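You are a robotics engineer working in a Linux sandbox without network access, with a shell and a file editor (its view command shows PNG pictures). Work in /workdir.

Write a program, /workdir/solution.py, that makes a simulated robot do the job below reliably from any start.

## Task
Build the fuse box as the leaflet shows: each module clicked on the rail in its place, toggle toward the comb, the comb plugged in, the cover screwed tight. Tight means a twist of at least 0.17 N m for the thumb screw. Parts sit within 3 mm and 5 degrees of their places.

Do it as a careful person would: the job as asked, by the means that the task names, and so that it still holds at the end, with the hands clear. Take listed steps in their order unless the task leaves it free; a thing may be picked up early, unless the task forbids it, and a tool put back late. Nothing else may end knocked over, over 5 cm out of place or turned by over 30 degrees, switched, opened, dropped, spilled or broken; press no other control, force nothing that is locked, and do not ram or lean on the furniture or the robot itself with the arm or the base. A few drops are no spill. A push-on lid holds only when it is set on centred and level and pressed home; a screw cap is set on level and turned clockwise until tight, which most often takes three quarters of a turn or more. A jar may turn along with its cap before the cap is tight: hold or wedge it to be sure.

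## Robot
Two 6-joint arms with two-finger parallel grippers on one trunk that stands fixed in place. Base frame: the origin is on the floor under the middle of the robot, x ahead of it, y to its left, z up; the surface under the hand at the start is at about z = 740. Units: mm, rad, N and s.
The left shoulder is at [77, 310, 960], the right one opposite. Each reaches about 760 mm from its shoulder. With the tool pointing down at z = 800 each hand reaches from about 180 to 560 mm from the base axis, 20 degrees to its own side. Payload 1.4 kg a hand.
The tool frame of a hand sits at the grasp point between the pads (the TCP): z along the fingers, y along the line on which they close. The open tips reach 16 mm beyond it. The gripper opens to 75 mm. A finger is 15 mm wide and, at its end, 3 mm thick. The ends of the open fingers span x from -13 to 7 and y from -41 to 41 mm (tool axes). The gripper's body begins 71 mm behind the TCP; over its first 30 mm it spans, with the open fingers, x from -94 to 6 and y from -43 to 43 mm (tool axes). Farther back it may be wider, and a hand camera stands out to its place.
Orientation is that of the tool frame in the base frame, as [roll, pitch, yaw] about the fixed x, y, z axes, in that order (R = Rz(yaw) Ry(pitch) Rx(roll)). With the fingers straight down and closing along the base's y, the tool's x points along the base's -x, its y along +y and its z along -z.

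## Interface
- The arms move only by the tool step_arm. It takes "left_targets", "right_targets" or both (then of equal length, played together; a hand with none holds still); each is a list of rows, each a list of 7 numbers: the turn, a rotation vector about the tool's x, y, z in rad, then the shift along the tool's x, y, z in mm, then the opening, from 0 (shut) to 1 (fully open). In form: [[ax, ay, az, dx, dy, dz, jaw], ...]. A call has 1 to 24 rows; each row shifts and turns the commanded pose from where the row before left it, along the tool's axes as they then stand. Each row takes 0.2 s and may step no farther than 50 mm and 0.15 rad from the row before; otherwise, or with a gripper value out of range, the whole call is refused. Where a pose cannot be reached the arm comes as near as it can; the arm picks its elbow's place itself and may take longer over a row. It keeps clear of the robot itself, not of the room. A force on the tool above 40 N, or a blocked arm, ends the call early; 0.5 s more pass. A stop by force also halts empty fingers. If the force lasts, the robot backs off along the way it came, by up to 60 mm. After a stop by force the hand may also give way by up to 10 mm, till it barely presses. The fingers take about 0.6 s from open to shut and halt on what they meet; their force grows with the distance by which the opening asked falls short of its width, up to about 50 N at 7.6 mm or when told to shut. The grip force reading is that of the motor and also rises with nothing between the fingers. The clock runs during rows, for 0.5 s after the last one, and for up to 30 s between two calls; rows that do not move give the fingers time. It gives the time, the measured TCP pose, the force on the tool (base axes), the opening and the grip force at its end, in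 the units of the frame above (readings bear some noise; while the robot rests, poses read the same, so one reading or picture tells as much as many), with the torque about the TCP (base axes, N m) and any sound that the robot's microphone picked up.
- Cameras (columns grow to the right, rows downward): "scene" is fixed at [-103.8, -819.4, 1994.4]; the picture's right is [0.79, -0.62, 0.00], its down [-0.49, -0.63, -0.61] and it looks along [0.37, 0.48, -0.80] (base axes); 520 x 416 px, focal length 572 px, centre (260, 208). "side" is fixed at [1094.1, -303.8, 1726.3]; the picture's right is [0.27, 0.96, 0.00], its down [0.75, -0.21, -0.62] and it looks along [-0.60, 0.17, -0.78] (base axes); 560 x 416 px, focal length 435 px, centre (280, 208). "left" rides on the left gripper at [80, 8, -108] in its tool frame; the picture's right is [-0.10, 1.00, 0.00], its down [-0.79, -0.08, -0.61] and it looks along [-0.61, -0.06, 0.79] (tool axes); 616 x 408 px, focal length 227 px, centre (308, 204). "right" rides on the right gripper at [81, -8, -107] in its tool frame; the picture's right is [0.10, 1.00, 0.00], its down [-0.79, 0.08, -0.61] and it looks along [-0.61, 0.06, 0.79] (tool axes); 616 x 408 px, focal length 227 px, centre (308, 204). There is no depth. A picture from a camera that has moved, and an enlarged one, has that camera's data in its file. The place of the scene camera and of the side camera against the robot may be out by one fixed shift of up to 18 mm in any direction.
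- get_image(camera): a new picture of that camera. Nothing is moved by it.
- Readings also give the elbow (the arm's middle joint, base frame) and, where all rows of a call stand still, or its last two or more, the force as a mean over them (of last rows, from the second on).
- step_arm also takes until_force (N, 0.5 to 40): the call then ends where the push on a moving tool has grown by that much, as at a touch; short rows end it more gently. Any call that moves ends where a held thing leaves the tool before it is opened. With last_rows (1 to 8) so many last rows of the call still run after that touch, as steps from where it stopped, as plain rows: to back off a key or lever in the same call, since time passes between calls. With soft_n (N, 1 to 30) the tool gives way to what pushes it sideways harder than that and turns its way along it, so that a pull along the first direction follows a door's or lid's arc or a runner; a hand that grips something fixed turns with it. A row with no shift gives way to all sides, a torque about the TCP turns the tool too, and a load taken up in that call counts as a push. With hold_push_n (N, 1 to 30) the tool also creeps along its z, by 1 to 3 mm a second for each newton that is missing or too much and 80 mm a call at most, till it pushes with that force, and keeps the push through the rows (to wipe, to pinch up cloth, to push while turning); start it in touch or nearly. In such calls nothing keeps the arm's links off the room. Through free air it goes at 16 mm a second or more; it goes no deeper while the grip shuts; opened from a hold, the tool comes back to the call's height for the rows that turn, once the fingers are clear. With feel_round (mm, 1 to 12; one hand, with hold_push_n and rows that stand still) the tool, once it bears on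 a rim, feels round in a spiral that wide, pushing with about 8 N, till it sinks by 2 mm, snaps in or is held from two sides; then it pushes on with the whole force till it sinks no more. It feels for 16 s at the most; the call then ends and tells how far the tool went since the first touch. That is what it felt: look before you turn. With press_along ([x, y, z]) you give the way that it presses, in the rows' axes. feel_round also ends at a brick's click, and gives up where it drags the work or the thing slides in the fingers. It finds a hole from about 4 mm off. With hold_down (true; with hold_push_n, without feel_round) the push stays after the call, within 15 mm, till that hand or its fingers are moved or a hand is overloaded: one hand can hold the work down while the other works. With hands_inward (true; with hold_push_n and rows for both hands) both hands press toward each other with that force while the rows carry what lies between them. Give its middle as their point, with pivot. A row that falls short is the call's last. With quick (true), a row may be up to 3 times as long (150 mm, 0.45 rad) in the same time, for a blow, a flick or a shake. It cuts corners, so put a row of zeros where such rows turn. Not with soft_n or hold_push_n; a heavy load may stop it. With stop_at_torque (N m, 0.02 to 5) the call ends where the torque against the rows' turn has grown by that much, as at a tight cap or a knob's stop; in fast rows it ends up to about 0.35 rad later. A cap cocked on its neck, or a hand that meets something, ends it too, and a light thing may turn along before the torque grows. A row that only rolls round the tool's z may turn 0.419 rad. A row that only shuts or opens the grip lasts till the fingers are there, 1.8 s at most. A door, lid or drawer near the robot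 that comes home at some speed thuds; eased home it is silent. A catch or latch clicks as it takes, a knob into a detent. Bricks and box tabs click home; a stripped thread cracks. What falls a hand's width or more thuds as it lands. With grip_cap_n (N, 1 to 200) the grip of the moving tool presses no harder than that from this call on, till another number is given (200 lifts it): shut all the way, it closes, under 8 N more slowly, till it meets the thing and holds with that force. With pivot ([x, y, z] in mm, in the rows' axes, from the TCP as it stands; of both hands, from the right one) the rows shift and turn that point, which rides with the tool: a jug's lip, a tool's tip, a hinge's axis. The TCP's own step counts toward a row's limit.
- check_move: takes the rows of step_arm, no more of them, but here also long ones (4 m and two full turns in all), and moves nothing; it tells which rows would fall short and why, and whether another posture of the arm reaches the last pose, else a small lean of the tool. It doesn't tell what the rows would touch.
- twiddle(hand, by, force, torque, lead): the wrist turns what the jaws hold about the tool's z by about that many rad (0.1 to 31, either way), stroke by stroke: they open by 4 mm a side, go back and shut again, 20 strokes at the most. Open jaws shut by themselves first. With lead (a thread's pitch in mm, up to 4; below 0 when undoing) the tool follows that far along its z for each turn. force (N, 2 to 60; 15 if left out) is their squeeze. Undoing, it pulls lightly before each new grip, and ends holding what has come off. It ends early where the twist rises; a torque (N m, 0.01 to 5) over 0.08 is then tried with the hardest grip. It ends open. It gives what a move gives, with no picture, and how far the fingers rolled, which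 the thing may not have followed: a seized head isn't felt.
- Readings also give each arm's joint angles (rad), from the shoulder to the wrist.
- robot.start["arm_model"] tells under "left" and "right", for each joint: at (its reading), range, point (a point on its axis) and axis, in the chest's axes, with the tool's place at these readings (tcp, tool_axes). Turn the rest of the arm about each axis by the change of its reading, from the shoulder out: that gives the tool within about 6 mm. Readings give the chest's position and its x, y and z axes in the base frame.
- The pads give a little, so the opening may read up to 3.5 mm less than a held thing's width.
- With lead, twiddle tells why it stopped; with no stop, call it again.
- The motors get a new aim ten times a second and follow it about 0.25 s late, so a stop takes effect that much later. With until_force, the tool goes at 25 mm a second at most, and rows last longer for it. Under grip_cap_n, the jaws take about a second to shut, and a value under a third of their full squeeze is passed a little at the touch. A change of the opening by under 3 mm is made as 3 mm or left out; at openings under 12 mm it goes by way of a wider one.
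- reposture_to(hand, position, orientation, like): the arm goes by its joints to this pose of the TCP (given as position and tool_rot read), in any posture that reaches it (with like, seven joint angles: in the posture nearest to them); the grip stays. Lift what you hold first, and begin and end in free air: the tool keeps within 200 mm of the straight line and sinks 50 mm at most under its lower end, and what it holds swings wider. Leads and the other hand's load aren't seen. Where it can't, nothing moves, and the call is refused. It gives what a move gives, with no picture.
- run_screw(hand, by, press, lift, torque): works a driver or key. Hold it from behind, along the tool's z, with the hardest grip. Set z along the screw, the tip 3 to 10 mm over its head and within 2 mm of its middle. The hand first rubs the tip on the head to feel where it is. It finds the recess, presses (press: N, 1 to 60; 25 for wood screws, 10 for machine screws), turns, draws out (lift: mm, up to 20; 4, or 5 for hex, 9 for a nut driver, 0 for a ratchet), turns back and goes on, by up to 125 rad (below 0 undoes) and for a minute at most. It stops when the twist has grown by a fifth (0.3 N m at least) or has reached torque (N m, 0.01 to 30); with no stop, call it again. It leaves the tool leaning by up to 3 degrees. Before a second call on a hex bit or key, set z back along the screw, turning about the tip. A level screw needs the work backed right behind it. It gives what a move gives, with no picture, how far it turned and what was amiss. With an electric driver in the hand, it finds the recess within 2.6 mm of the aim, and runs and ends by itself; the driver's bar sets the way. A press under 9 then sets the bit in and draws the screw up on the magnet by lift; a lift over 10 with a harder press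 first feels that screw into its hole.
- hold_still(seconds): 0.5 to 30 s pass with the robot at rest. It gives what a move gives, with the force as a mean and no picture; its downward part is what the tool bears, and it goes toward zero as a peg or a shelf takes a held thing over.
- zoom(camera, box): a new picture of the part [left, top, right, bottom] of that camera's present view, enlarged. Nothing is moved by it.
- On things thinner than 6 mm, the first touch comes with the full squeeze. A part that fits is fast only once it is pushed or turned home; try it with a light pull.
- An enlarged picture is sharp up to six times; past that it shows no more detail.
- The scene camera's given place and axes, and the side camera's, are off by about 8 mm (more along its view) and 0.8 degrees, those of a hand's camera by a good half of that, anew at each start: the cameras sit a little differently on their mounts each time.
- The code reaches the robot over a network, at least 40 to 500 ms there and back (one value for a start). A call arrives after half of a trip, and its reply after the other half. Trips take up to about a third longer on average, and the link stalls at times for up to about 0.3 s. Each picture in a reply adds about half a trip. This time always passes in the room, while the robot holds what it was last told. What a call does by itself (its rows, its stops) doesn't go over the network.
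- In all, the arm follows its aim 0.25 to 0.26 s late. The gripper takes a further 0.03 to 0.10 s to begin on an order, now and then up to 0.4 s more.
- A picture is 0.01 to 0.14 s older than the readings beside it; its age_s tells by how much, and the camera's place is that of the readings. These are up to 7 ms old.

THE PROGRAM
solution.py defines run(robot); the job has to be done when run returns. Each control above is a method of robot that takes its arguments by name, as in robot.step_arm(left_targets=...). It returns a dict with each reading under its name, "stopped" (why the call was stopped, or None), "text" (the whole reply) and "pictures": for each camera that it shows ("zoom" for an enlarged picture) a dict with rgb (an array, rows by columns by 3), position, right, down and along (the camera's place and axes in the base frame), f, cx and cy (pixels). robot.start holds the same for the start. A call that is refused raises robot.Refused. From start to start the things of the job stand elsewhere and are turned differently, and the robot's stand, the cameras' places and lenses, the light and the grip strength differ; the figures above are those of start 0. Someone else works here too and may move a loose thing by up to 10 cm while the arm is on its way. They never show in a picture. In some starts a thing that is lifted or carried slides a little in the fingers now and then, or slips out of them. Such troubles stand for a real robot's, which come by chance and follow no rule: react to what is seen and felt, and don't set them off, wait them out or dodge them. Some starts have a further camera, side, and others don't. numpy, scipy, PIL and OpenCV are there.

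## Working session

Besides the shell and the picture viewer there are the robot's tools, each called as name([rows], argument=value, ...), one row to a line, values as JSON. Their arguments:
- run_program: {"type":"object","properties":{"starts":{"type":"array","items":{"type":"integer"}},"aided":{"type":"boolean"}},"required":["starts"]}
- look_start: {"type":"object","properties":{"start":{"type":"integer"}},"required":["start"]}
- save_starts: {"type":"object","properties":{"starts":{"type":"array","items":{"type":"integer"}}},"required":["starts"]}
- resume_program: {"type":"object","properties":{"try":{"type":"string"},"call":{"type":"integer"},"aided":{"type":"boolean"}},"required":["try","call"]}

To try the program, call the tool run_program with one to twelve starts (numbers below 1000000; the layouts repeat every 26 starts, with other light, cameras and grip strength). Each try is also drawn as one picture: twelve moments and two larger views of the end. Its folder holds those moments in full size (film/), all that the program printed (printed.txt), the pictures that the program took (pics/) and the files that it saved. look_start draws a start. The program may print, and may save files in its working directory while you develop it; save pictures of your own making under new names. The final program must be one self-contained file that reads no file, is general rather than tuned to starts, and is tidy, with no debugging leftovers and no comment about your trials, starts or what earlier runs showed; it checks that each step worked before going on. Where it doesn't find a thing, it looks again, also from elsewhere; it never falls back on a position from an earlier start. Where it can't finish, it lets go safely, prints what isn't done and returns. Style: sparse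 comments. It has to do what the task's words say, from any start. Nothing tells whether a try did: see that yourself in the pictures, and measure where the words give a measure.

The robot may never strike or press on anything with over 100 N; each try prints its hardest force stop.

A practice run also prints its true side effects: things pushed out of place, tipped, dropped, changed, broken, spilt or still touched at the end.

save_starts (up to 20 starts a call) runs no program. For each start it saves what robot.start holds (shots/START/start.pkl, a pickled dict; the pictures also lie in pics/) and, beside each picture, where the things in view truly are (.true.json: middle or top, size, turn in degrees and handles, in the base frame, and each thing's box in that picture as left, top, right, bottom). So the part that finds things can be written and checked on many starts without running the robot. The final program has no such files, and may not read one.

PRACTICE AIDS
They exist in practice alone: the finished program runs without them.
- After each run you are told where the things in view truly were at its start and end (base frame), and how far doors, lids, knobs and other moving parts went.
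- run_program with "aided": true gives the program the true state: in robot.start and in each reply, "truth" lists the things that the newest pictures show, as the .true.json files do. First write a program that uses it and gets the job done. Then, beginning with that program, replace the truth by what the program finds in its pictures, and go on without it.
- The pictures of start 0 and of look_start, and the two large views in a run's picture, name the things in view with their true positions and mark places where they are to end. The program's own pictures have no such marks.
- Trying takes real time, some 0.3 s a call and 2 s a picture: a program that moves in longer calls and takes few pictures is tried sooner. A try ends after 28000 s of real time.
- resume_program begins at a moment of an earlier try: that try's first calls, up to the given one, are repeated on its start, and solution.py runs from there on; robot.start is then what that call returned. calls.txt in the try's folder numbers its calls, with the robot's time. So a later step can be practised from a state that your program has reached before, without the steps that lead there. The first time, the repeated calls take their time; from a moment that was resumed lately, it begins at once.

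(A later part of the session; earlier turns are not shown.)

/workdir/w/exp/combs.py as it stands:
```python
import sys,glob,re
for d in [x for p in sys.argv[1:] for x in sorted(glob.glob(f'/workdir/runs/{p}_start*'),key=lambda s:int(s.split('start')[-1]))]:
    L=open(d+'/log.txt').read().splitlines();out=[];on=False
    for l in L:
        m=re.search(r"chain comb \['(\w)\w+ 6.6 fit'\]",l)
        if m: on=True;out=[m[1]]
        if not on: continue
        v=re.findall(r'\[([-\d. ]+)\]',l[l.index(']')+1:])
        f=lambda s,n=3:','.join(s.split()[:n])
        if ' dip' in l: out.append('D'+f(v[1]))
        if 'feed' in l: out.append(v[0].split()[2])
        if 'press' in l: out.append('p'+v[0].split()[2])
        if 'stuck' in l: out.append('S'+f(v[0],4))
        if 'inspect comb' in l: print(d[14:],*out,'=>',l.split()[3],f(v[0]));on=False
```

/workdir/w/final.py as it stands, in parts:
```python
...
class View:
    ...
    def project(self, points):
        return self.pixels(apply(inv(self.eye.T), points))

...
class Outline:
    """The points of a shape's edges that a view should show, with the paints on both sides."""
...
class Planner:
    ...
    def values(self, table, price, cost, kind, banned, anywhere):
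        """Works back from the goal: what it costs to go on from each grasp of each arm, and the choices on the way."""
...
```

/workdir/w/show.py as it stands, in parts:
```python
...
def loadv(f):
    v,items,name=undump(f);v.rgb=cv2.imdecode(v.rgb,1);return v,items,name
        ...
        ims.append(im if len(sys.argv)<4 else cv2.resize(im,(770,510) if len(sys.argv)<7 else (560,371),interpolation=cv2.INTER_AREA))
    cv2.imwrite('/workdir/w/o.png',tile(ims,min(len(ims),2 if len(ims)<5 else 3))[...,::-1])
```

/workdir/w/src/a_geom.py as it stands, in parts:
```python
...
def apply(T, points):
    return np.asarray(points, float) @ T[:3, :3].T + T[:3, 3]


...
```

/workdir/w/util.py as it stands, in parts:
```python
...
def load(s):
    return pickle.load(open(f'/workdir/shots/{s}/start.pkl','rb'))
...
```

```bash
cd /workdir/runs; sed -i "s/if not on: continue/if not on or ']' not in l: continue/" ../w/exp/combs.py; python ../w/exp/combs.py 047 | cut -c1-210 | tail -8; for s in 32 35 37; do echo == $s; awk '/STATE red breaker/{f=1} f' 047_start$s/log.txt | grep "chain\|closed\|held\|aligned\|TROUBLE" | cut -c1-120 | awk '/TROUBLE/{n++} n<1' | tail -12; done
```

```text
047_start31 l D-1.7,1.9,3.5 3. 2.9 2.7 p2.3 p1.7 => 0.2 5.4,3.6,6.4
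047_start32 l D0.1,0.3,6.3 3.6 3. 2.6 2.6 p2.2 p1.4 => 0.22 3.7,2.9,-0.
047_start33 r D0.1,-0.1,6.5 4.3 0.9 -0.3 -0.4 p-2.4 p-3.5 => 0.4 0.1,-0.7,0.
047_start34 l D-0.3,1.3,3.8 0.3 -0.6 -1. p-1.8 p-3.1 => 0.45 0.4,0.9,0.
047_start35 l D-0.1,0.5,8.1 7.7 3.5 3.6 3.5 p3.5 p3. => 0.16 4.9,-1.9,5.2
047_start36 l D0.6,-0.5,7.6 2.2 0.9 0.3 -0.5 -0.6 p-1.7 p-4.2 => 0.39 1.4,-0.,0.
047_start37 r D0.1,0.2,6.7 -0.9 -1.6 -4.7 -4.6 p-3.2 p-8.1 => 0.22 1.6,-3.5,0.
047_start38 r D-1.,-1.2,8.8 8.1 7.6 7.3 p6.4 p4.8 S-1.8,-2.4,6.,-0.3 D-0.2,-0.4,6. 5.6 5.1 4.8 p4.8 p2. S-0.3,-0.,3.3,5.7 p2.7 p1.4 => 0.11 3.,-3.,0.
== 32
[1036] chain comb ['right 11.8 air', 'left 6.6 fit']
[1051] chain comb ['right 11.8 air', 'left 6.6 fit']
[1060] closed comb 11.1 of 11.8
[1063] held comb 0.42 0.56 [ 0.   0.1  0.3  0.7 -0.5  0.5]
[1063] chain comb ['right 11.8 air', 'left 6.6 fit']
[1066] held comb 0.48 0.51 [0. 0. 0. 0. 0. 0.]
[1083] closed comb 17.0 of 6.6
== 35
[1013] held comb 0.41 0.51 [ 0.6 -0.   0.4  0.3  0.1  0.1]
[1013] chain comb ['right 11.8 air', 'left 6.6 fit']
[1016] held comb 0.39 0.45 [ 0.4  0.1  1.4 -0.6 -1.4  0.6]
[1035] closed comb 6.4 of 6.6
[1041] held comb 0.43 0.62 [ 0.4  0.   1.3 -1.4  0.   0.2]
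[1043] chain comb ['left 6.6 fit']
[1047] held comb 0.48 0.57 [ 0.2  0.6  0.7 -2.5  0.9 -0.3]
[1049] held comb 0.56 0.6 [0. 0. 0. 0. 0. 0.]
[1057] held comb 0.55 0.58 [0. 0. 0. 0. 0. 0.]
[1057] aligned 8.5 [-0.3  1.  -1.7  0.4  0.2 -0.4]
[1063] held comb 0.57 0.6 [0. 0. 0. 0. 0. 0.]
[1063] aligned 8.5 [-0.3  0.7 -1.1  0.3  0.1 -0.4]
== 37
[833] chain comb ['left 11.8 air', 'right 6.6 fit']
[845] closed comb 11.1 of 11.8
[848] held comb 0.28 0.52 [ 0.6  0.2  1.2  0.4 -0.  -0.3]
[848] chain comb ['left 11.8 air', 'right 6.6 fit']
[851] held comb 0.5 0.53 [0. 0. 0. 0. 0. 0.]
[865] closed comb 6.1 of 6.6
[871] held comb 0.47 0.66 [-0.4 -0.6  5.1  2.8  0.3  0.2]
[873] chain comb ['right 6.6 fit']
[877] held comb 0.36 0.53 [-1.   0.2  6.1  1.3 -0.6 -0. ]
[879] held comb 0.53 0.56 [0. 0. 0. 0. 0. 0.]
[887] held comb 0.48 0.52 [0. 0. 0. 0. 0. 0.]
[887] aligned 8.5 [ 0.4  0.5 -0.9 -0.5  0.1 -0.5]
```

```bash
cd /workdir/w; cat show.py | head -30; cat > show4.py <<'E'
from show import *
ims=[]
for a in sys.argv[1:]:
    r,n=a.split(':')
    for f in sorted(glob.glob(f'/workdir/runs/{r}/v/{int(n):04d}_held*'))[:1]:
        v,it,nm=loadv(f);sh,T,_=it[0];uv=v.project(apply(T,sh.corners));lo,hi=uv.min(0),uv.max(0);c=(lo+hi)/2;h=(hi-lo).max()*.58
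        k=800/(2*h);M=np.float32([[k,0,-k*c[0]+160],[0,k,-k*(c[1]-h)]])
        im=cv2.warpAffine(v.rgb,M,(320,800),flags=cv2.INTER_CUBIC);im=(255*(im/255.)**.6).astype(np.uint8)
        o=Outline(v,sh,T,it[0][2],most=150)
        for p in o.uv@M[:,:2].T+M[:,2]: cv2.circle(im,(int(p[0]*16),int(p[1]*16)),16,(0,255,0),-1,cv2.LINE_AA,4)
        for p in uv[:16]@M[:,:2].T+M[:,2]: cv2.circle(im,(int(p[0]*16),int(p[1]*16)),30,(255,0,0),-1,cv2.LINE_AA,4)
        cv2.putText(im,a,(5,18),0,.5,(255,255,0),1);ims.append(im)
cv2.imwrite('/workdir/w/o.png',np.hstack(ims)[...,::-1])
E
python show4.py 047_start31:861 047_start31:880 047_start35:1063 047_start37:877 047_start37:887
```

```text
import sys;sys.path[:0]=['/workdir/w/exp']
from harness import *
from util import tile
def loadv(f):
    v,items,name=undump(f);v.rgb=cv2.imdecode(v.rgb,1);return v,items,name
if __name__=='__main__':
    run=glob.glob(f'/workdir/runs/{sys.argv[1]}*')[0];ims=[]
    for n in sys.argv[2:]:
        L=[loadv(f) for f in sorted(glob.glob(f'{run}/v/{int(n):04d}_*'))]
        im=draw(L[0][0],[(s,L[0][0].eye.T@inv(v.eye.T)@T,o) for v,it,_ in L for s,T,o in it],f'{n} '+','.join(x[2] for x in L))
        ims.append(im if len(sys.argv)<4 else cv2.resize(im,(770,510) if len(sys.argv)<7 else (560,371),interpolation=cv2.INTER_AREA))
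    cv2.imwrite('/workdir/w/o.png',tile(ims,min(len(ims),2 if len(ims)<5 else 3))[...,::-1])
```

View /workdir/w/o.png

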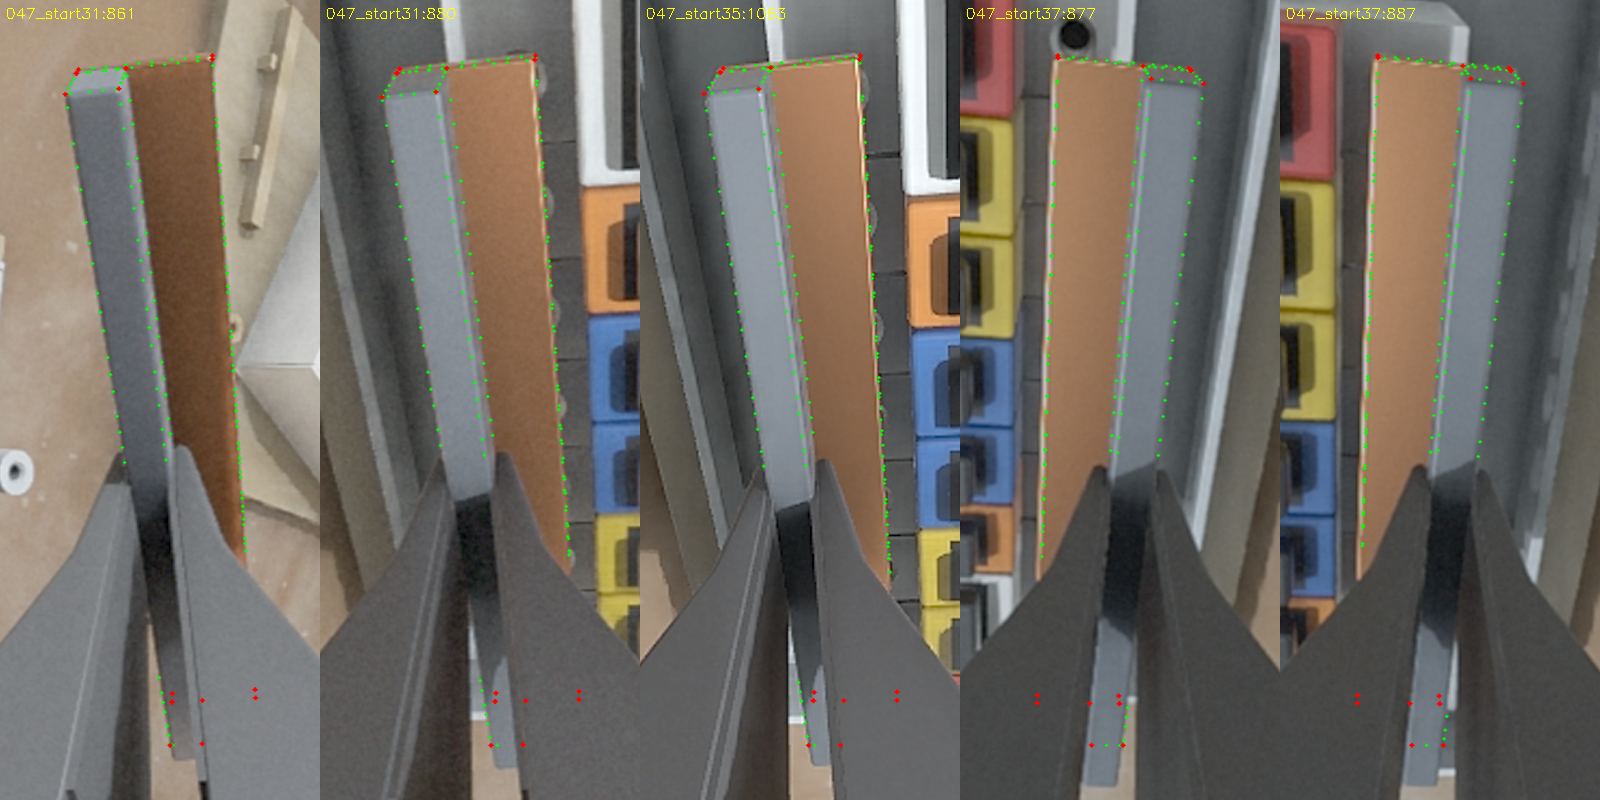

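```bash
cd /workdir/w; python - <<'E'
import json,glob
for s in (0,1,7,12,20):
    d=json.load(open(f'/workdir/shots/{s}/pics/000_side.true.json'))
    L=d if isinstance(d,list) else [v for v in d.values() if isinstance(v,list)][0]
    for t in L:
        if 'comb' in t['name']: print(t)
E
sed -n 1,44p src/c_models.py | cut -c1-170; sed -n 135,275p src/d_fit.py
```

```text
{'name': 'busbar comb', 'centre': [425.0, -260.0, 756.0], 'size': [122.0, 18.0, 24.0], 'yaw': -73.0, 'tilt': 88, 'foot_top_z': [740.0, 772.0], 'box': [209, 233, 252, 256]}
{'name': 'busbar comb', 'centre': [306.0, -181.0, 749.0], 'size': [122.0, 18.0, 24.0], 'yaw': -165.0, 'tilt': 90, 'foot_top_z': [740.0, 758.0], 'box': [291, 257, 313, 306]}
{'name': 'busbar comb', 'centre': [621.0, -329.0, 766.0], 'size': [122.0, 18.0, 24.0], 'yaw': -6.0, 'tilt': 0, 'foot_top_z': [754.0, 778.0], 'box': [125, 137, 165, 171]}
{'name': 'busbar comb', 'centre': [582.0, -293.0, 766.0], 'size': [122.0, 18.0, 24.0], 'yaw': 12.0, 'tilt': 0, 'foot_top_z': [754.0, 778.0], 'box': [225, 309, 278, 349]}
{'name': 'busbar comb', 'centre': [347.0, -258.0, 747.0], 'size': [122.0, 18.0, 24.0], 'yaw': -141.0, 'tilt': 133, 'foot_top_z': [732.0, 761.0], 'box': [244, 251, 280, 288]}
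from b_shape import *

# ---------------------------------------------------------------- the things of the job
# Each is modelled as it sits in the finished box: x along the rail, y toward the bars, z up.

BASE, FLOOR, SEAT, RAIL_Y, RAIL_TOP, PITCH = 17.4, 22.0, 23.0, -12.0, 29.5, 18.0
WALL_TOP, POST_X, POST_TOP, LID = 43.7, 110.0, 89.5, 91.2
SOCKET_X, SOCKET_Y, SOCKET_TOP = 46.0, 58.0, 30.2
SHOULDER, NOSE, PIN_Y, PIN, PIN_HOLE = 50.0, 72.0, -32.0, 9.6, 8.0
COVER_TOP, RIB_TOP, RIBS_Y = 54.5, 72.5, (-59.0, 35.0)
BOARD, SHAFT = 12.0, 14.0
RATINGS = ("orange", "blue", "blue", "yellow", "yellow", "red")


def box_shape():
    s = [block(149.8, 105, (0, BASE), "wood"), block(126.8, 81.8, (BASE, FLOOR), "white", plain=True),
         block(84.7, span(RAIL_Y, 34.6), (FLOOR, RAIL_TOP), "steel")]
    s += frame((-130, 130), (-85, 85), (-126.8, 126.8), (-81.8, 81.8), (BASE, WALL_TOP), "white")
    for e, colour in ((-1, "blue"), (1, "green")):
        inner = span(e * SOCKET_X, 70.6), span(SOCKET_Y, 12.4)
        s += [drum((e * POST_X, 0, FLOOR), (e * POST_X, 0, POST_TOP), 8.2, "white"), spot((e * POST_X, 0, POST_TOP), Z, 2.9, "any"),
              block(span(e * 76.3, 7.6), span(RAIL_Y, 30), (RAIL_TOP, 43.6), "black"),
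              block(*inner, (FLOOR - 0.5, FLOOR + 0.1), colour, flat=True, plain=True)]
        s += frame(span(e * SOCKET_X, 77), span(SOCKET_Y, 18.7), *inner, (FLOOR, SOCKET_TOP), "white")
    s += [label(span((k - 1.5) * PITCH, 16.8), span(38.5, 15), FLOOR + 0.4, c) for k, c in enumerate(RATINGS)]
    s += [label(span(k * PITCH, 0.8), span(RAIL_Y, 33.6), RAIL_TOP, "black") for k in range(-2, 4)]
    return Shape(s)


def module_shape(width, colour):
    w, hole = width / 2, (width - 17.5) / 2
    return Shape([block(w, 41, (7.4, SHOULDER), "white"), block(w, (-41, -17.9), (0, 7.4), "white"),
                  block(w, (17.9, 41), (0, 7.4), "white"), block(w - 0.2, 22.4, (SHOULDER, NOSE), colour),
                  block(w - 3.4, (-14.2, -7.5), (NOSE, 79.2), "black"), label(w - 1.8, (-17, 1), NOSE, "black"),
                  spot((hole, PIN_Y, SHOULDER), Z, 3.1, "black"), spot((hole, -PIN_Y, SHOULDER), Z, 3.0, "steel")])


def bar_shape(colour):
    s = [block(35, 5.95, (0, 28), colour)]
    for x in (np.arange(6) - 2.5) * 11.1:
        s += [spot((x, 0, 28), Z, 3.0, "any")] + [spot((x, e * 5.95, 18.6), e * Y, 2.5, "black") for e in (-1, 1)]
    return Shape(s)


        front1, front2 = np.sum((eye - a) * n1, axis=1) > 0, np.sum((eye - a) * n2, axis=1) > 0
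        smooth = np.sum(n1 * n2, axis=1) > 0.7
        index = np.flatnonzero(np.where(smooth, front1 ^ front2, front1 | front2))
        a, b = a[index], b[index]
        depth = np.maximum(apply(M, (a + b) / 2)[:, 2], 90)
        length = np.linalg.norm((b - a) @ M[:2, :3].T, axis=1) * view.f / depth
        ends = np.cumsum(length)
        at = np.arange(0.5, ends[-1], max(3.0 * 2 ** k, ends[-1] / (30 * most)))
        which = np.searchsorted(ends, at)
        share = 1 - (ends[which] - at) / length[which]
        points = a[which] + share[:, None] * (b - a)[which]
        local = apply(M, points)
        framed = np.flatnonzero((local[:, 2] > 30) & view.inside(view.pixels(local)))
        self.count = 0
        if not len(framed):
            return
        for budget in (int(2.2 * most), 8 * most):
            keep = framed[np.linspace(0, len(framed) - 1, min(len(framed), budget)).astype(int)]
            keep = keep[shape.cast(eye, points[keep] - eye) < 1 + 0.35 / local[keep, 2]]
            facing = len(keep)
            keep = keep[~view.hidden(local[keep], others)]
            if len(keep) > most / 2 or budget >= len(framed):
                break
        if not len(keep):
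            return
        uv = view.pixels(local[keep])
        along = view.pixels(local[keep] + 1e-3 * (b - a)[which[keep]] @ M[:3, :3].T) - uv
        normal = along[:, ::-1] * [1, -1] / (np.linalg.norm(along, axis=1, keepdims=True) + 1e-12)
        side = 2.0 * 2 ** k * normal
        _, paint, faces = shape.cast(eye, view.rays(np.vstack([uv - side, uv + side])) @ back[:3, :3].T, faces=True)
        paint, faces = paint.reshape(2, -1), faces.reshape(2, -1, 3)
        same = paint[0] == paint[1]
        good = ~same | ((np.sum(faces[0] * faces[1], axis=1) < 0.75) & (paint[0] >= 0))
        self.shown = len(keep) / facing
        keep = keep[good]
        self.count = len(keep)
        self.points, self.uv, self.normal, self.paint = points[keep], uv[good], normal[good], paint[:, good]
        self.edge, self.share = index[which[keep]], share[keep]
        lit = (faces[1] - faces[0])[good] @ T[2, :3]
        self.lighter = np.where(same[good] & (np.abs(lit) > 0.6), np.sign(lit), 0)
        black = (self.paint == PAINT["black"]).astype(int)
        self.lighter = np.where(same[good], self.lighter, black[0] - black[1])

    def measure(self, view, k, reach):
        """Edges found along each normal: their offsets in pixels and how well each fits."""
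        step = 2 ** k
        s = np.arange(-reach - 2, reach + 3) * step
        line = self.uv[:, None] + s[None, :, None] * self.normal[:, None]
        along = 1.3 * step * (self.normal[:, ::-1] * [1, -1])[:, None]
        before, on, after = view.sample(line - along, k), view.sample(line, k), view.sample(line + along, k)
        colour = (before + on + after) / 3
        rise = colour[:, 2:] - colour[:, :-2]
        noise = 5 + 0.045 * colour[:, 1:-1].mean(axis=2)
        across = np.sqrt(np.mean(rise ** 2, axis=2) + 2 * np.var(rise, axis=2))
        lengthwise = np.sqrt(np.mean((after - before)[:, 2:-2] ** 2, axis=2))
        left, mid, right = across[:, :-2], across[:, 1:-1], across[:, 2:]
        self.offsets = s[2:-2] + step * np.clip(0.5 * (left - right) / np.minimum(left - 2 * mid + right, -1e-3), -0.5, 0.5)
        fit = ((mid >= left) & (mid > right)) * mid ** 2 / (mid ** 2 + noise[:, 1:-1] ** 2 + 2 * lengthwise ** 2)
        fit *= np.where(rise[:, 1:-1].sum(axis=2) * self.lighter[:, None] < 0, 0.35, 1.0)
        sides = colour[:, :-4], colour[:, 4:]
        for own, other in ((0, 1), (1, 0)):
            paint = np.where(self.paint[own] < 0, ANY, self.paint[own])[:, None]
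            fit *= 0.2 + 0.8 * likeness(sides[own], paint)
            tinted = (self.paint[other] != self.paint[own])[:, None] & (PAINT_TABLE[paint, 2] > 0)
            fit *= np.where(tinted, 1 - 0.5 * likeness(sides[other], paint), 1.0)
        self.fits = fit * view.inside(line[:, 2:-2], 1)

    def score(self, width=1.2):
        return float(np.max(self.fits * np.exp(-0.5 * (self.offsets / width) ** 2), axis=1).mean())


def edge_slopes(view, outline, world):
    """Change of each edge offset (pixels) with a shift of its point in the base frame."""
    local = apply(inv(view.eye.T), world)
    n = outline.normal
    slope = np.column_stack([n, -np.sum(n * local[:, :2], axis=1) / local[:, 2]]) * view.f / local[:, 2:]
    return slope @ view.eye.T[:3, :3].T


def fit(sights, mm, least=0.0):
    """Adjusts the poses of shapes and cameras so that model edges meet picture edges.

    sights: (view, shape, guess, shapes in the way); mm: how far off the edges may be at first."""
    free = list({id(g): g for view, _, guess, _ in sights for g in (guess, view.eye) if g.weight is not None}.values())
    column = {id(g): slice(6 * i, 6 * i + 6) for i, g in enumerate(free)}
    scales = [view.scale(apply(guess.T, shape.middle)) for view, shape, guess, _ in sights]
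    information = np.zeros((6 * len(free),) * 2)
    while True:
        last = mm * max(scales) < 3.5 or mm <= least
        terms = []
        for (view, shape, guess, others), scale in zip(sights, scales):
            pixels = max(mm * scale, 2.0)
            k = int(np.clip(math.ceil(math.log2(pixels / 9)), 0, 2))
            outline = Outline(view, shape, guess.T, others, k, 260 + 4 * len(shape.solids))
            if outline.count < 4:
                continue
            outline.measure(view, k, min(14, math.ceil(pixels / 2 ** k) + 1))
            world = apply(guess.T, outline.points)
            slope = edge_slopes(view, outline, world)
            J = np.zeros((outline.count, 6 * len(free)))
            for g, sign in ((guess, 1), (view.eye, -1)):
                if g.weight is not None:
                    J[:, column[id(g)]] = sign * np.hstack([slope, np.cross(world - g.centre(), slope)])
            terms.append((outline, J, pixels, 2 ** k))
        prior, pull = np.zeros_like(information), np.zeros(6 * len(free))
        for g in free:
            prior[column[id(g)], column[id(g)]] = g.weight
            pull[column[id(g)]] = -g.weight @ g.offset()
        d = np.zeros(6 * len(free))
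        for share in (0.6, 0.6, 0.45, 0.45, 0.33, 0.33, 0.25, 0.25):
            information, target = prior.copy(), pull.copy()
            for outline, J, pixels, step in terms:
                width = max(share * pixels, 0.6 * step)
                w = outline.fits * np.exp(-0.5 * ((outline.offsets - (J @ d)[:, None]) / width) ** 2)
                total = w.sum(axis=1) + 1e-9
                weight = total / (total + 0.2) / (2 * width + 0.3) ** 2
                information += J.T @ (J * weight[:, None])
                target += J.T @ (weight * (w * outline.offsets).sum(axis=1) / total)
            d = np.linalg.solve(information, target)
        for g in free:
            g.nudge(d[column[id(g)]])
        if last:
            break
        mm *= 0.45
    if free:
        covariance = np.linalg.inv(information)
        for g in free:
            g.covariance = covariance[column[id(g)], column[id(g)]]


def agreement(view, shape, T, others=()):
    """How well a view shows a shape at a pose (0 to 1), and on how many edge points that rests."""
    outline = Outline(view, shape, T, others)
    if outline.count < 6:
        return 0.0, 0
    outline.measure(view, 0, 3)
    return outline.score(max(1.1, 0.35 * view.scale(apply(T, shape.middle)))), outline.count


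class Finder:
    """Slides shapes over a picture, to find poses that are too far off for fitting."""
```

```bash
cd /workdir/runs; grep -H "inspect comb" 04[347]_start*/log.txt | sed 's/.log.txt:/ /;s/inspect comb//' | awk '{$1=$1};1' | head -40 | paste - - | cut -c1-170
```

```text
043_start10 [942] 0.44 [ 0.7 -0.1 -1.4 -0.6 1.2 0.2]	043_start10 [1006] 0.54 [ 0.2 -0.1 0.6 1.2 1.8 0.4]
043_start11 [886] 0.48 [ 1.4 -0.6 -0.7 -0.5 0.7 0.1]	043_start12 [1077] 0.54 [ 1.5 -1. 0.3 -1.3 0.1 0.1]
043_start14 [952] 0.47 [ 0.5 -0.3 -0.6 0.1 1.5 0.1]	043_start14 [1013] 0.56 [ 0.9 -0.7 -2.2 -1.2 1.2 -0.2]
043_start15 [935] 0.5 [ 1.3 0.1 -0.8 0.9 0.2 -0.3]	043_start16 [1029] 0.58 [ 1.6 -0.3 -0.2 -0.6 0.3 -0.1]
043_start17 [1097] 0.41 [ 1.1 0.4 -1.9 -1.4 0.5 0.2]	043_start19 [948] 0.4 [ 0.6 -0.3 1.1 0.9 1.5 0.3]
043_start20 [893] 0.42 [ 1.1 -0. -1.1 -0.8 1.1 0.1]	043_start21 [893] 0.5 [ 1.4 0.1 -1.6 -1.3 0.3 0.1]
044_start13 [849] 0.4 [ 1.5 0.5 0. -0.8 0.9 0.5]	044_start18 [1067] 0.42 [ 1.4 0.1 0.6 0.2 1.2 -0.1]
044_start2 [909] 0.44 [ 1.3 0.4 0. -0.9 0.7 0. ]	044_start22 [1040] 0.55 [ 2.4 0.5 0. -0.8 0.2 0.1]
044_start24 [825] 0.42 [ 1.7 -1.6 0. 0.3 0.9 -0.1]	044_start25 [1332] 0.58 [ 2. 1.3 0. -0.7 0.1 0.1]
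044_start26 [906] 0.46 [ 1.2 1. 0. -0.1 0.8 0.1]	044_start3 [865] 0.4 [ 1.1 0.1 0.3 0.7 0.2 -0.2]
044_start4 [1217] 0.58 [ 1.5 0.6 0. 0. 0.3 -0.2]	044_start4 [1253] 0.58 [0.7 0.4 0.8 0.9 2. 0.1]
044_start8 [1008] 0.51 [ 1.9 0.2 0. 0. -0.1 -0.2]	044_start9 [943] 0.36 [ 1.5 0. 0.3 1.2 0.7 -0.1]
047_start27 [1087] 0.52 [ 1.8 1. 0.1 0.6 -0.4 -0.1]	047_start28 [948] 0.44 [ 0.8 1.4 0. -1.5 0.9 0. ]
047_start29 [1081] 0.49 [ 1.7 1.5 -0. -1.3 0.4 0.1]	047_start30 [1820] 0.47 [ 1.8 0.8 0. 0.2 0.7 -0.1]
047_start31 [894] 0.2 [ 5.4 3.6 6.4 1.7 -4.3 -0.1]	047_start32 [1152] 0.22 [ 3.7 2.9 -0. -1.5 1. 0.1]
047_start33 [973] 0.4 [ 0.1 -0.7 0. 0.5 1.4 0.3]	047_start34 [968] 0.45 [0.4 0.9 0. 0.9 1.5 0.2]
047_start35 [1078] 0.16 [ 4.9 -1.9 5.2 -2.3 -3.7 0.8]	047_start36 [810] 0.39 [ 1.4 -0. 0. -0.5 1.1 -0.1]
047_start37 [902] 0.22 [ 1.6 -3.5 0. 0.1 4.2 0.1]	047_start38 [923] 0.11 [ 3. -3. 0. 0.2 0.3 0.4]
```

```bash
cd /workdir/w/src; wc -l *.py; cat i_build.py
```

```text
   197 a_geom.py
   156 b_shape.py
    94 c_models.py
   339 d_fit.py
   249 e_arm.py
   571 f_scene.py
   379 g_plan.py
   452 h_job.py
   428 i_build.py
  2865 total
from h_job import *

# ---------------------------------------------------------------- the job

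class Job(Mover):
    PUSHES = (8, 13, 18, 22, 26, 30)
    TWIST = 0.32
    surveyed, reviews, doubted = False, 0, ()

    def sight(self, arm):
        """Looks at the held part and its place. Returns the tool pose that would put it there."""
        thing = arm.part
        goal = (self.box_under_cover(arm) if thing is self.scene.cover else self.box_under_part(arm)) @ thing.goal
        if thing.shape is SCREW:
            held = arm.T @ arm.grasp
            goal[:3, :3] = swing(held[:3, 2], goal[:3, 2]) @ held[:3, :3]
        return min((goal @ S @ inv(arm.grasp) for S in thing.spins), key=lambda T: gap(T, arm.T)[1])

    def box_under_part(self, arm):
        scene, thing = self.scene, arm.part
        wide = arm.look()
        B = scene.see_box(wide)
        if B is None:
            raise Trouble("the box was not seen")
        both = np.vstack([apply(T, thing.shape.corners) for T in (B @ thing.goal, arm.T @ arm.grasp)])
        view = arm.look(both, 14, 1.8 if thing.shape is SCREW else 3.0)
        scene.see_held(view)
        seen = Guess(scene.box.T, 2.0, 0.3, apply(thing.goal, thing.shape.middle), B)
        fit([(v, scene.assembly, seen, scene.loose(1.0)) for v in (wide, view)], 2)
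        snap(view, [(scene.assembly, seen.T, scene.loose(1.0))], "sight")
        return seen.T

    def box_under_cover(self, arm):
        """The held cover hides the box, but for the modules that show dimly through its window."""
        scene = self.scene
        wide, view = arm.look(), arm.look(apply(arm.T @ arm.grasp, WINDOW), 14, 3.0)
        scene.see_held(wide)
        held = Guess(arm.T @ arm.grasp, 1.0, 0.4, WINDOW.mean(axis=0))
        fit([(v, COVER, held, []) for v in (wide, view)], 2)
        arm.grasp = inv(arm.T) @ held.T
        light = view.sample(view.project(apply(held.T, np.linspace(WINDOW[0], WINDOW[-1], 60)[5:-5, None]))).max(axis=-1)
        view.balance(view.gains * np.clip(140 / np.percentile(light, 80), 1, 3.5))
        others, found = scene.loose(1.0), []
        for mm in (3, 9):
            seen = Guess(scene.box.T, 4, (0.5, 0.5, 0.8), (0, RAIL_Y, SEAT + NOSE))
            for reach in (mm, 2):
                fit([(view, scene.assembly, seen, others)], reach)
            found.append((agreement(view, scene.assembly, seen.T, others), seen.T))
        (score, count), B = max(found, key=lambda f: f[0])
        print("under cover", score, count, np.percentile(light, 80), held.offset() * [1, 1, 1, 57, 57, 57], seen.offset() * [1, 1, 1, 57, 57, 57])
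        snap(view, [(scene.assembly, B, others), (COVER, held.T, [])], "sight")
        if score < 0.3 or count < 40:
            raise Trouble("the box was not seen under the cover")
        return B

    @staticmethod
    def miss(arm, goal):
        """Where the held part is against its place: shift and turn in base axes."""
        return pose_error(arm.T @ arm.grasp, goal @ arm.grasp)

    def align(self, arm, goal, height, aside=(0, 0, 0), tolerance=0.6, arc=0.0):
        """Brings the held part to a height over its place, by sight. Returns the tool pose that puts it there."""
        lift = arm.arc(arc) @ shift(z=height) @ shift(*self.scene.box.T[:3, :3] @ aside)
        deg = min(0.6, 50 / arm.part.shape.radius) if arm.part.shape is not SCREW else 1.5
        for _ in range(4):
            arm.settle(lift @ goal, tolerance, 1.0, deg, arm.grasp[:3, 3], tries=4)
            self.check_hold(arm)
            goal = self.sight(arm)
            miss = self.miss(arm, arm.nearest(lift @ goal, arm.grasp[:3, 3]))
            print("aligned", height, miss * [1, 1, 1, 57, 57, 57])
            if np.abs(miss[:2]).max() < 1.6 * tolerance and miss[2] > -3 and np.abs(miss[3:]).max() < 1.7 * deg * DEG:
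                break
        if np.abs(miss[:3]).max() > 4.5:
            raise Trouble(f"the {arm.part.name} could not be lined up with its place")
        return goal

    def approach(self, step, height, aside=(0, 0, 0)):
        arm = step.arm
        self.park(self.other(arm))
        self.travel(arm, shift(z=height + 30) @ step.end @ inv(arm.grasp), exact=True)
        if not self.see_grip(arm):
            raise Trouble(f"the {arm.part.name} is held the wrong way round")
        goal = self.sight(arm)
        above = shift(z=height + 1) @ shift(*self.scene.box.T[:3, :3] @ aside) @ goal
        if np.linalg.norm((above - arm.T)[:2, 3]) > 30:
            raise Trouble("the box has been moved")
        if gap(shift(z=29) @ above, arm.T)[0] > 7:
            self.slide(arm, shift(z=29) @ above, 8)
        self.creep(arm, above, 8)
        return goal

    def feed(self, arm, goal, rim, bottom=-3.0):
        """Lowers the held part in short steps until it is borne. Returns its height over its place."""
        wanted = self.miss(arm, goal)[2]
        while wanted > bottom:
            wanted -= 2.5
            arm.follow(arm.line(shift(z=wanted) @ goal, 3), free=wanted > rim)
            self.check_hold(arm)
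            print("  feed", wanted, self.miss(arm, goal) * [1, 1, 1, 57, 57, 57], arm.force)
            if self.miss(arm, goal)[2] > wanted + 5:
                break
        return self.miss(arm, goal)[2]

    def press(self, arm, forces):
        """Pushes down ever harder until something clicks. Returns whether it did."""
        base, arm.heard = arm.aim, ""
        for force in forces:
            stop = arm.push(-force * Z, base)
            print("  press", force, self.miss(arm, self.scene.box.T @ arm.part.goal @ inv(arm.grasp))[:3], arm.force)
            if stop or arm.heard:
                break
        if not stop:
            arm.send([base])
        return bool(arm.heard)

    def enter(self, arm, goal, rim, depth, ways=(Y, -Y, X, -X), click=False):
        """Gets the held part past the rim of its place, down to a depth or until it clicks. Where it stays on the rim, tries beside."""
        for k, aside in enumerate([0 * Y, 0 * Y] + [mm * way for mm in (0.8, 1.5) for way in ways]):
            goal = self.align(arm, goal, rim, aside, 0.5, 3.0)
            arm.dip(5.5)
            print("  dip", aside, self.miss(arm, goal) * [1, 1, 1, 57, 57, 57], arm.force)
            if self.feed(arm, goal, rim) > min(depth, rim - 2.5):
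                if self.press(arm, (3, 6)) and click:
                    return goal
                goal = self.sight(arm)
                print("  stuck", self.miss(arm, goal) * [1, 1, 1, 57, 57, 57])
            height = self.miss(arm, goal)[2]
            if click and height < (rim + 1 if k else depth) and self.press(arm, self.PUSHES):
                return goal
            if not click and height < depth:
                return goal
            self.slide(arm, shift(z=rim + 5) @ goal, 3)
            if click and self.miss(arm, goal)[2] < rim:
                self.feed(arm, goal, rim)
                if self.press(arm, self.PUSHES):
                    return goal
        raise Trouble(f"the {arm.part.name} would not go into its place")

    def locate(self, arm, thing, B, guesses):
        """Fits a part near its place in the box. Returns how well it shows, and its shift and turn from that place."""
        others = self.scene.loose(1.0, [thing]) + [(self.scene.assembly, B, 0.0)]
        view = arm.look(apply(B @ thing.goal, thing.shape.corners), 25, 1.6 if thing.shape is SCREW else 3)
        found = []
        for T in guesses:
            guess = Guess(T, (0.8, 0.8, 3) if thing.shape is SCREW else 3, 2, thing.shape.middle)
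            fit([(view, thing.shape, guess, others)], 4)
            found.append((agreement(view, thing.shape, guess.T, others)[0], guess.T))
        score, thing.T = max(found, key=lambda f: f[0])
        middle = shift(*thing.shape.middle)
        off = min((pose_error(thing.T @ middle, B @ thing.goal @ S @ middle) for S in thing.spins), key=lambda e: np.linalg.norm(e[3:]))
        if -6 < off[2] < 0:  # it cannot lie deeper than its seat, and one view tells depth poorly
            ray = thing.middle - view.eye.T[:3, 3]
            off[:3] -= ray * off[2] / ray[2]
        print("inspect", thing.name, score, off * [1, 1, 1, 57, 57, 57])
        snap(view, [(thing.shape, thing.T, others)], "inspect")
        return score, off[:3], np.linalg.norm(off[3:5 if thing.shape is SCREW else 6])

    def see_box(self, arm):
        B = self.scene.see_box(arm.look(apply(self.scene.box.T, BOX.corners), 30))
        if B is None:
            raise Trouble("the box was not seen")
        return B

    def inspect(self, arm, thing, mm=2.6):
        """Checks by sight that a part sits in its place, and counts it as fitted if so."""
        self.scene.seat(thing, False)
        B = self.see_box(arm)
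        score, off, angle = self.locate(arm, thing, B, (B @ thing.goal, thing.T))
        if score < 0.25 and not thing.fast:
            thing.lose(thing.T)
        if score < 0.25 or np.linalg.norm(off) > mm or angle > 4 * DEG:
            raise Trouble(f"the {thing.name} does not sit in its place")
        self.scene.seat(thing)

    def review(self, thing):
        """Checks a part once more, from a new point of view each time."""
        self.reviews += 1
        thing.T = self.scene.box.T @ thing.goal
        arm = self.free_arm(thing.middle)
        self.park(self.other(arm))
        self.travel(arm, self.vantage(arm, thing.middle, (0, 50, -50)[self.reviews % 3], 190 + 1.2 * thing.shape.radius), 40)
        self.inspect(arm, thing, 3.0)

    def fit_bar(self, step):
        arm, thing, rim = step.arm, step.arm.part, SOCKET_TOP - FLOOR
        self.enter(arm, self.approach(step, rim + 4), rim, 4)
        self.press(arm, (5, 10))
        self.release(arm, 8)
        self.inspect(arm, thing)

    def fit_module(self, step):
        """Comes down a little clear of the neighbour, closes up to it and clicks the module on the rail."""
        arm, thing, rim = step.arm, step.arm.part, RAIL_TOP - SEAT
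        if thing is self.scene.module:
            goal = self.approach(step, 26, 2.5 * X)
        else:
            goal = self.align(arm, self.approach(step, 85, 5 * X), 83, 5 * X, 1.0)
            self.creep(arm, shift(z=26) @ shift(*3 * self.scene.box.T[:3, 0]) @ goal, 6)
        goal = self.align(arm, goal, 25)
        self.creep(arm, shift(z=rim + 5) @ goal, 3)
        self.enter(arm, goal, rim, rim - 0.6, (Y, -Y), click=True)
        thing.fast = True
        self.release(arm, 8)
        self.inspect(arm, thing)

    def fit_comb(self, step):
        arm, thing = step.arm, step.arm.part
        self.enter(arm, self.approach(step, PIN_HOLE + 6), PIN_HOLE + 0.5, 3.5)
        self.press(arm, (5, 10))
        self.release(arm, 8)
        self.inspect(arm, thing)

    def fit_cover(self, step):
        arm, thing, rim = step.arm, step.arm.part, WALL_TOP - step.arm.part.goal[2, 3]
        goal = self.align(arm, self.approach(step, 56), 56, tolerance=2.6)
        self.creep(arm, shift(z=19) @ goal, 6)
        goal = self.align(arm, goal, 18, tolerance=1.0)
        self.enter(arm, goal, rim, 3)
        self.release(arm, 8, 70)
        self.travel(arm, self.vantage(arm, self.scene.box.middle, 0, 380, 10))
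        self.inspect(arm, thing, 3.0)

    def fit_screw(self, step):
        arm, thing = step.arm, step.arm.part
        self.enter(arm, self.approach(step, SHAFT + 6), SHAFT, SHAFT - 5)
        self.press(arm, (4,))
        self.release(arm, 14)
        self.tighten(thing)

    @staticmethod
    def stroke(arm, point):
        """Tool poses over a point that roll the hand clockwise through most of its range."""
        T = pointing(point, heading(point - arm.kin.points[0]) / DEG, 0, 0)
        middle = arm.kin.inverse(T)[0][5] - arm.offset[5]
        return np.array([T @ turn(Z * (middle + angle)) for angle in np.linspace(-1.82, 1.82, 29)])

    def twist(self, arm, tools):
        """Rolls the gripped knob through tool poses. Returns the clockwise twist that the motors then give, or None without a hold."""
        stop = arm.follow([arm.kin.reach(T, arm.offset) for T in tools], free=False)
        if not 21 < arm.width < 27: print("knob width", arm.width)
        if stop:
            arm.grip(42)
        return float(arm.reply[arm.name + "_moment"][2]) if 20 < arm.width < 28 else None

    def regrip(self, arm, tools, force):
        """Lets go of the knob, rolls back through tool poses and takes hold again."""
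        arm.grip(42)
        arm.resync(arm.aim)
        if arm.follow([arm.kin.reach(shift(z=2) @ T, arm.offset) for T in tools]):
            raise Trouble("the arm was stopped")
        arm.settle(tools[-1], 1.2, 1.5, 1.5, tries=3)
        arm.grip(0, grip_cap_n=force)

    def tighten(self, thing):
        """Runs a screw down with a grip so light that it slips once the screw is home, then tightens it.
        The twist is counted beyond what the motors give while the screw still runs freely."""
        scene, grip = self.scene, (0, 0, SHAFT + 22.5)
        place = apply(scene.box.T @ thing.goal, grip)
        arm = max(self.arms, key=lambda a: a.kin.inverse(self.stroke(a, place), a.offset)[1].min())
        self.park(self.other(arm))
        self.travel(arm, shift(z=28) @ self.stroke(arm, place)[14], 42, True)
        B, off = self.see_screw(arm, thing)
        if not thing.fast and (off is None or not 2 < off[2] < 9.5):
            thing.lose(thing.T)
            raise Trouble("the thumb screw does not stand in its hole")
        thing.fast = True
        tools = self.stroke(arm, apply(B @ thing.goal, grip) + (0 if off is None else off * [0.5, 0.5, 0]))
        self.creep(arm, shift(z=2) @ tools[14], 6)
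        idle, tight, misses = [self.twist_in_air(arm, tools)], False, 0
        for k in range(18):
            self.regrip(arm, tools[::-1], 9)
            felt = [self.twist(arm, tools[1:21]), self.twist(arm, tools[21:])]
            print("stroke", k, felt, np.median(idle) * 100, pose_error(arm.T, tools[-1])[:3], arm.width)
            if None in felt:
                misses += 1
            elif np.mean(felt) < np.median(idle) + 0.07 and k < 13:
                idle += felt
            else:
                tight = self.twist_hard(arm, tools, np.median(idle))
            if tight or misses > 3:
                break
        arm.relax()
        arm.grip(42)
        self.slide(arm, shift(z=40) @ arm.T, 6)
        if tight:
            return self.inspect(arm, thing, 4.0)
        off = self.see_screw(arm, thing)[1]
        thing.fast = misses <= 3 if off is None else off[2] < 3.3
        raise Trouble("the thumb screw would not get tight")

    def see_screw(self, arm, thing):
        """The pose of the box, and the shift of a screw from its tight place, or None if it is not in its hole."""
        B = self.see_box(arm)
        score, off, _ = self.locate(arm, thing, B, [shift(z=z) @ B @ thing.goal for z in (0, 3, 6)])
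        return B, off if score > 0.25 and np.linalg.norm(off[:2]) < 4.5 else None

    def twist_hard(self, arm, tools, idle):
        """Turns with a firm grip, in small steps. Returns whether the screw is tight."""
        self.regrip(arm, tools[:15:-1], 24)
        for before, tool in zip(tools[16:], tools[17:]):
            twist = self.twist(arm, [blend(before, tool, 0.5), tool])
            print("  firm", twist and (twist - idle) * 100, pose_error(arm.T, tool)[:3])
            if twist is None or twist - idle > self.TWIST:
                return twist is not None
        return False

    def twist_in_air(self, arm, tools):
        """What the joints' friction alone makes the twist read."""
        arm.follow([arm.kin.reach(shift(z=2) @ T, arm.offset) for T in tools[15:]])
        return float(arm.reply[arm.name + "_moment"][2])

    def back_off(self, arm):
        """Draws a hand out from among things: a held part straight up, empty fingers back first."""
        arm.resync(arm.motors)
        arm.relax()
        if arm.part and arm.pinch is None:
            self.put_down(arm)
        if not arm.part and 1.5 < arm.width and arm.jaw < arm.width - 3:
            arm.grip(min(75, arm.width + 10))
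        for k in range(8):
            if self.planner.room(arm, arm.q, self.planner.obstacles(arm)) > 16:
                break
            may_click = arm.part in [self.scene.module] + self.scene.breakers
            try:
                move = self.slide if arm.part and not may_click else self.creep
                move(arm, shift(z=16) @ arm.T if arm.part or k > 1 else arm.T @ shift(z=-16), 5)
            except Trouble:
                if arm.part and may_click:
                    self.release(arm, 8)

    def find_box(self):
        """Makes sure of where the box stands."""
        scene = self.scene
        arm = self.free_arm(scene.box.middle)
        self.park(self.other(arm))
        self.travel(arm, self.vantage(arm, scene.box.middle, 0, 380))
        if scene.see_box(arm.look(), 25) is None:
            views, last = self.scans(self.SCANS, [arm]), scene.box.T
            scene.box.T = None
            scene.detect_box(views)
            if scene.box.T is None:
                scene.box.T = last
                raise Trouble("the box was not found")
            scene.calibration.forget_box()
            scene.calibrate(views)

    def install(self, thing):
        scene = self.scene
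        if not any(arm.part for arm in self.arms):
            self.station_box()
        if thing.fast:
            return self.tighten(thing) if thing in scene.screws else self.review(thing)
        if thing is scene.screws[0] and all(t.T is not None for t in scene.screws) and not self.holder(thing):
            if thing.middle[1] < scene.screws[1].middle[1]:
                self.swap(thing)
        step = self.bring(thing)
        if thing in scene.bars:
            self.fit_bar(step)
        elif thing in scene.screws:
            self.fit_screw(step)
        elif thing is scene.comb:
            self.fit_comb(step)
        elif thing is scene.cover:
            self.fit_cover(step)
        else:
            self.fit_module(step)

    def recover(self):
        """After a mishap: gets the hands clear, and looks whether the box and what lies loose in it have moved."""
        scene = self.scene
        for arm in sorted(self.arms, key=lambda a: a.part is None):
            self.back_off(arm)
        if scene.box.T is not None:
            self.find_box()
            self.doubted = [t for t in scene.bars + [scene.comb] if t.seated and not scene.cover.seated]

    def next_step(self):
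        """Does the next step of the leaflet. Returns False once none is left."""
        scene = self.scene
        if not self.surveyed:
            self.survey()
            self.surveyed = True
        thing = next((t for t in scene.parts if not t.seated), None)
        for arm in self.arms:
            if arm.part not in (None, thing):
                self.put_down(arm)
        if thing is scene.cover and thing.T is not None and clearance([(COVER, scene.place_of(thing))], [(BOX, scene.box.T)], 9) < 9:
            self.doubted = ()
        if thing is scene.cover and self.doubted and not self.holder(thing):
            self.review(self.doubted.pop())
        elif thing:
            self.install(thing)
        return thing is not None

    def build(self):
        """Fits the parts in the leaflet's order, and tries again after a mishap."""
        mishaps, shaken = collections.Counter(), False
        while max(mishaps.values(), default=0) < 8:
            stage = sum(t.seated for t in self.scene.parts)
            self.planner.mishaps = mishaps[stage]
            try:
                if shaken:
                    shaken = False
                    self.recover()
                if not self.next_step():
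                    return
            except Exception as why:
                if not isinstance(why, Trouble): print("TROUBLE crash", __import__("traceback").format_exc())
                print(f"TROUBLE Trying again: {why}.")
                mishaps[stage] += 1
                shaken = True

    def finish(self):
        """Puts down what is still held, takes the hands clear and tells what is not done."""
        for action, arm in itertools.product((self.put_down, self.back_off, self.park), self.arms):
            try:
                if arm.part or action != self.put_down:
                    action(arm)
            except Exception as why:
                print(f"TROUBLE While finishing: {why}.")
        left = [t.name for t in self.scene.parts if not t.seated]
        print("Not done: " + ", ".join(left) + "." if left else "The fuse box is built.")


def run(robot):
    job = Job(robot)
    job.build()
    job.finish()
```

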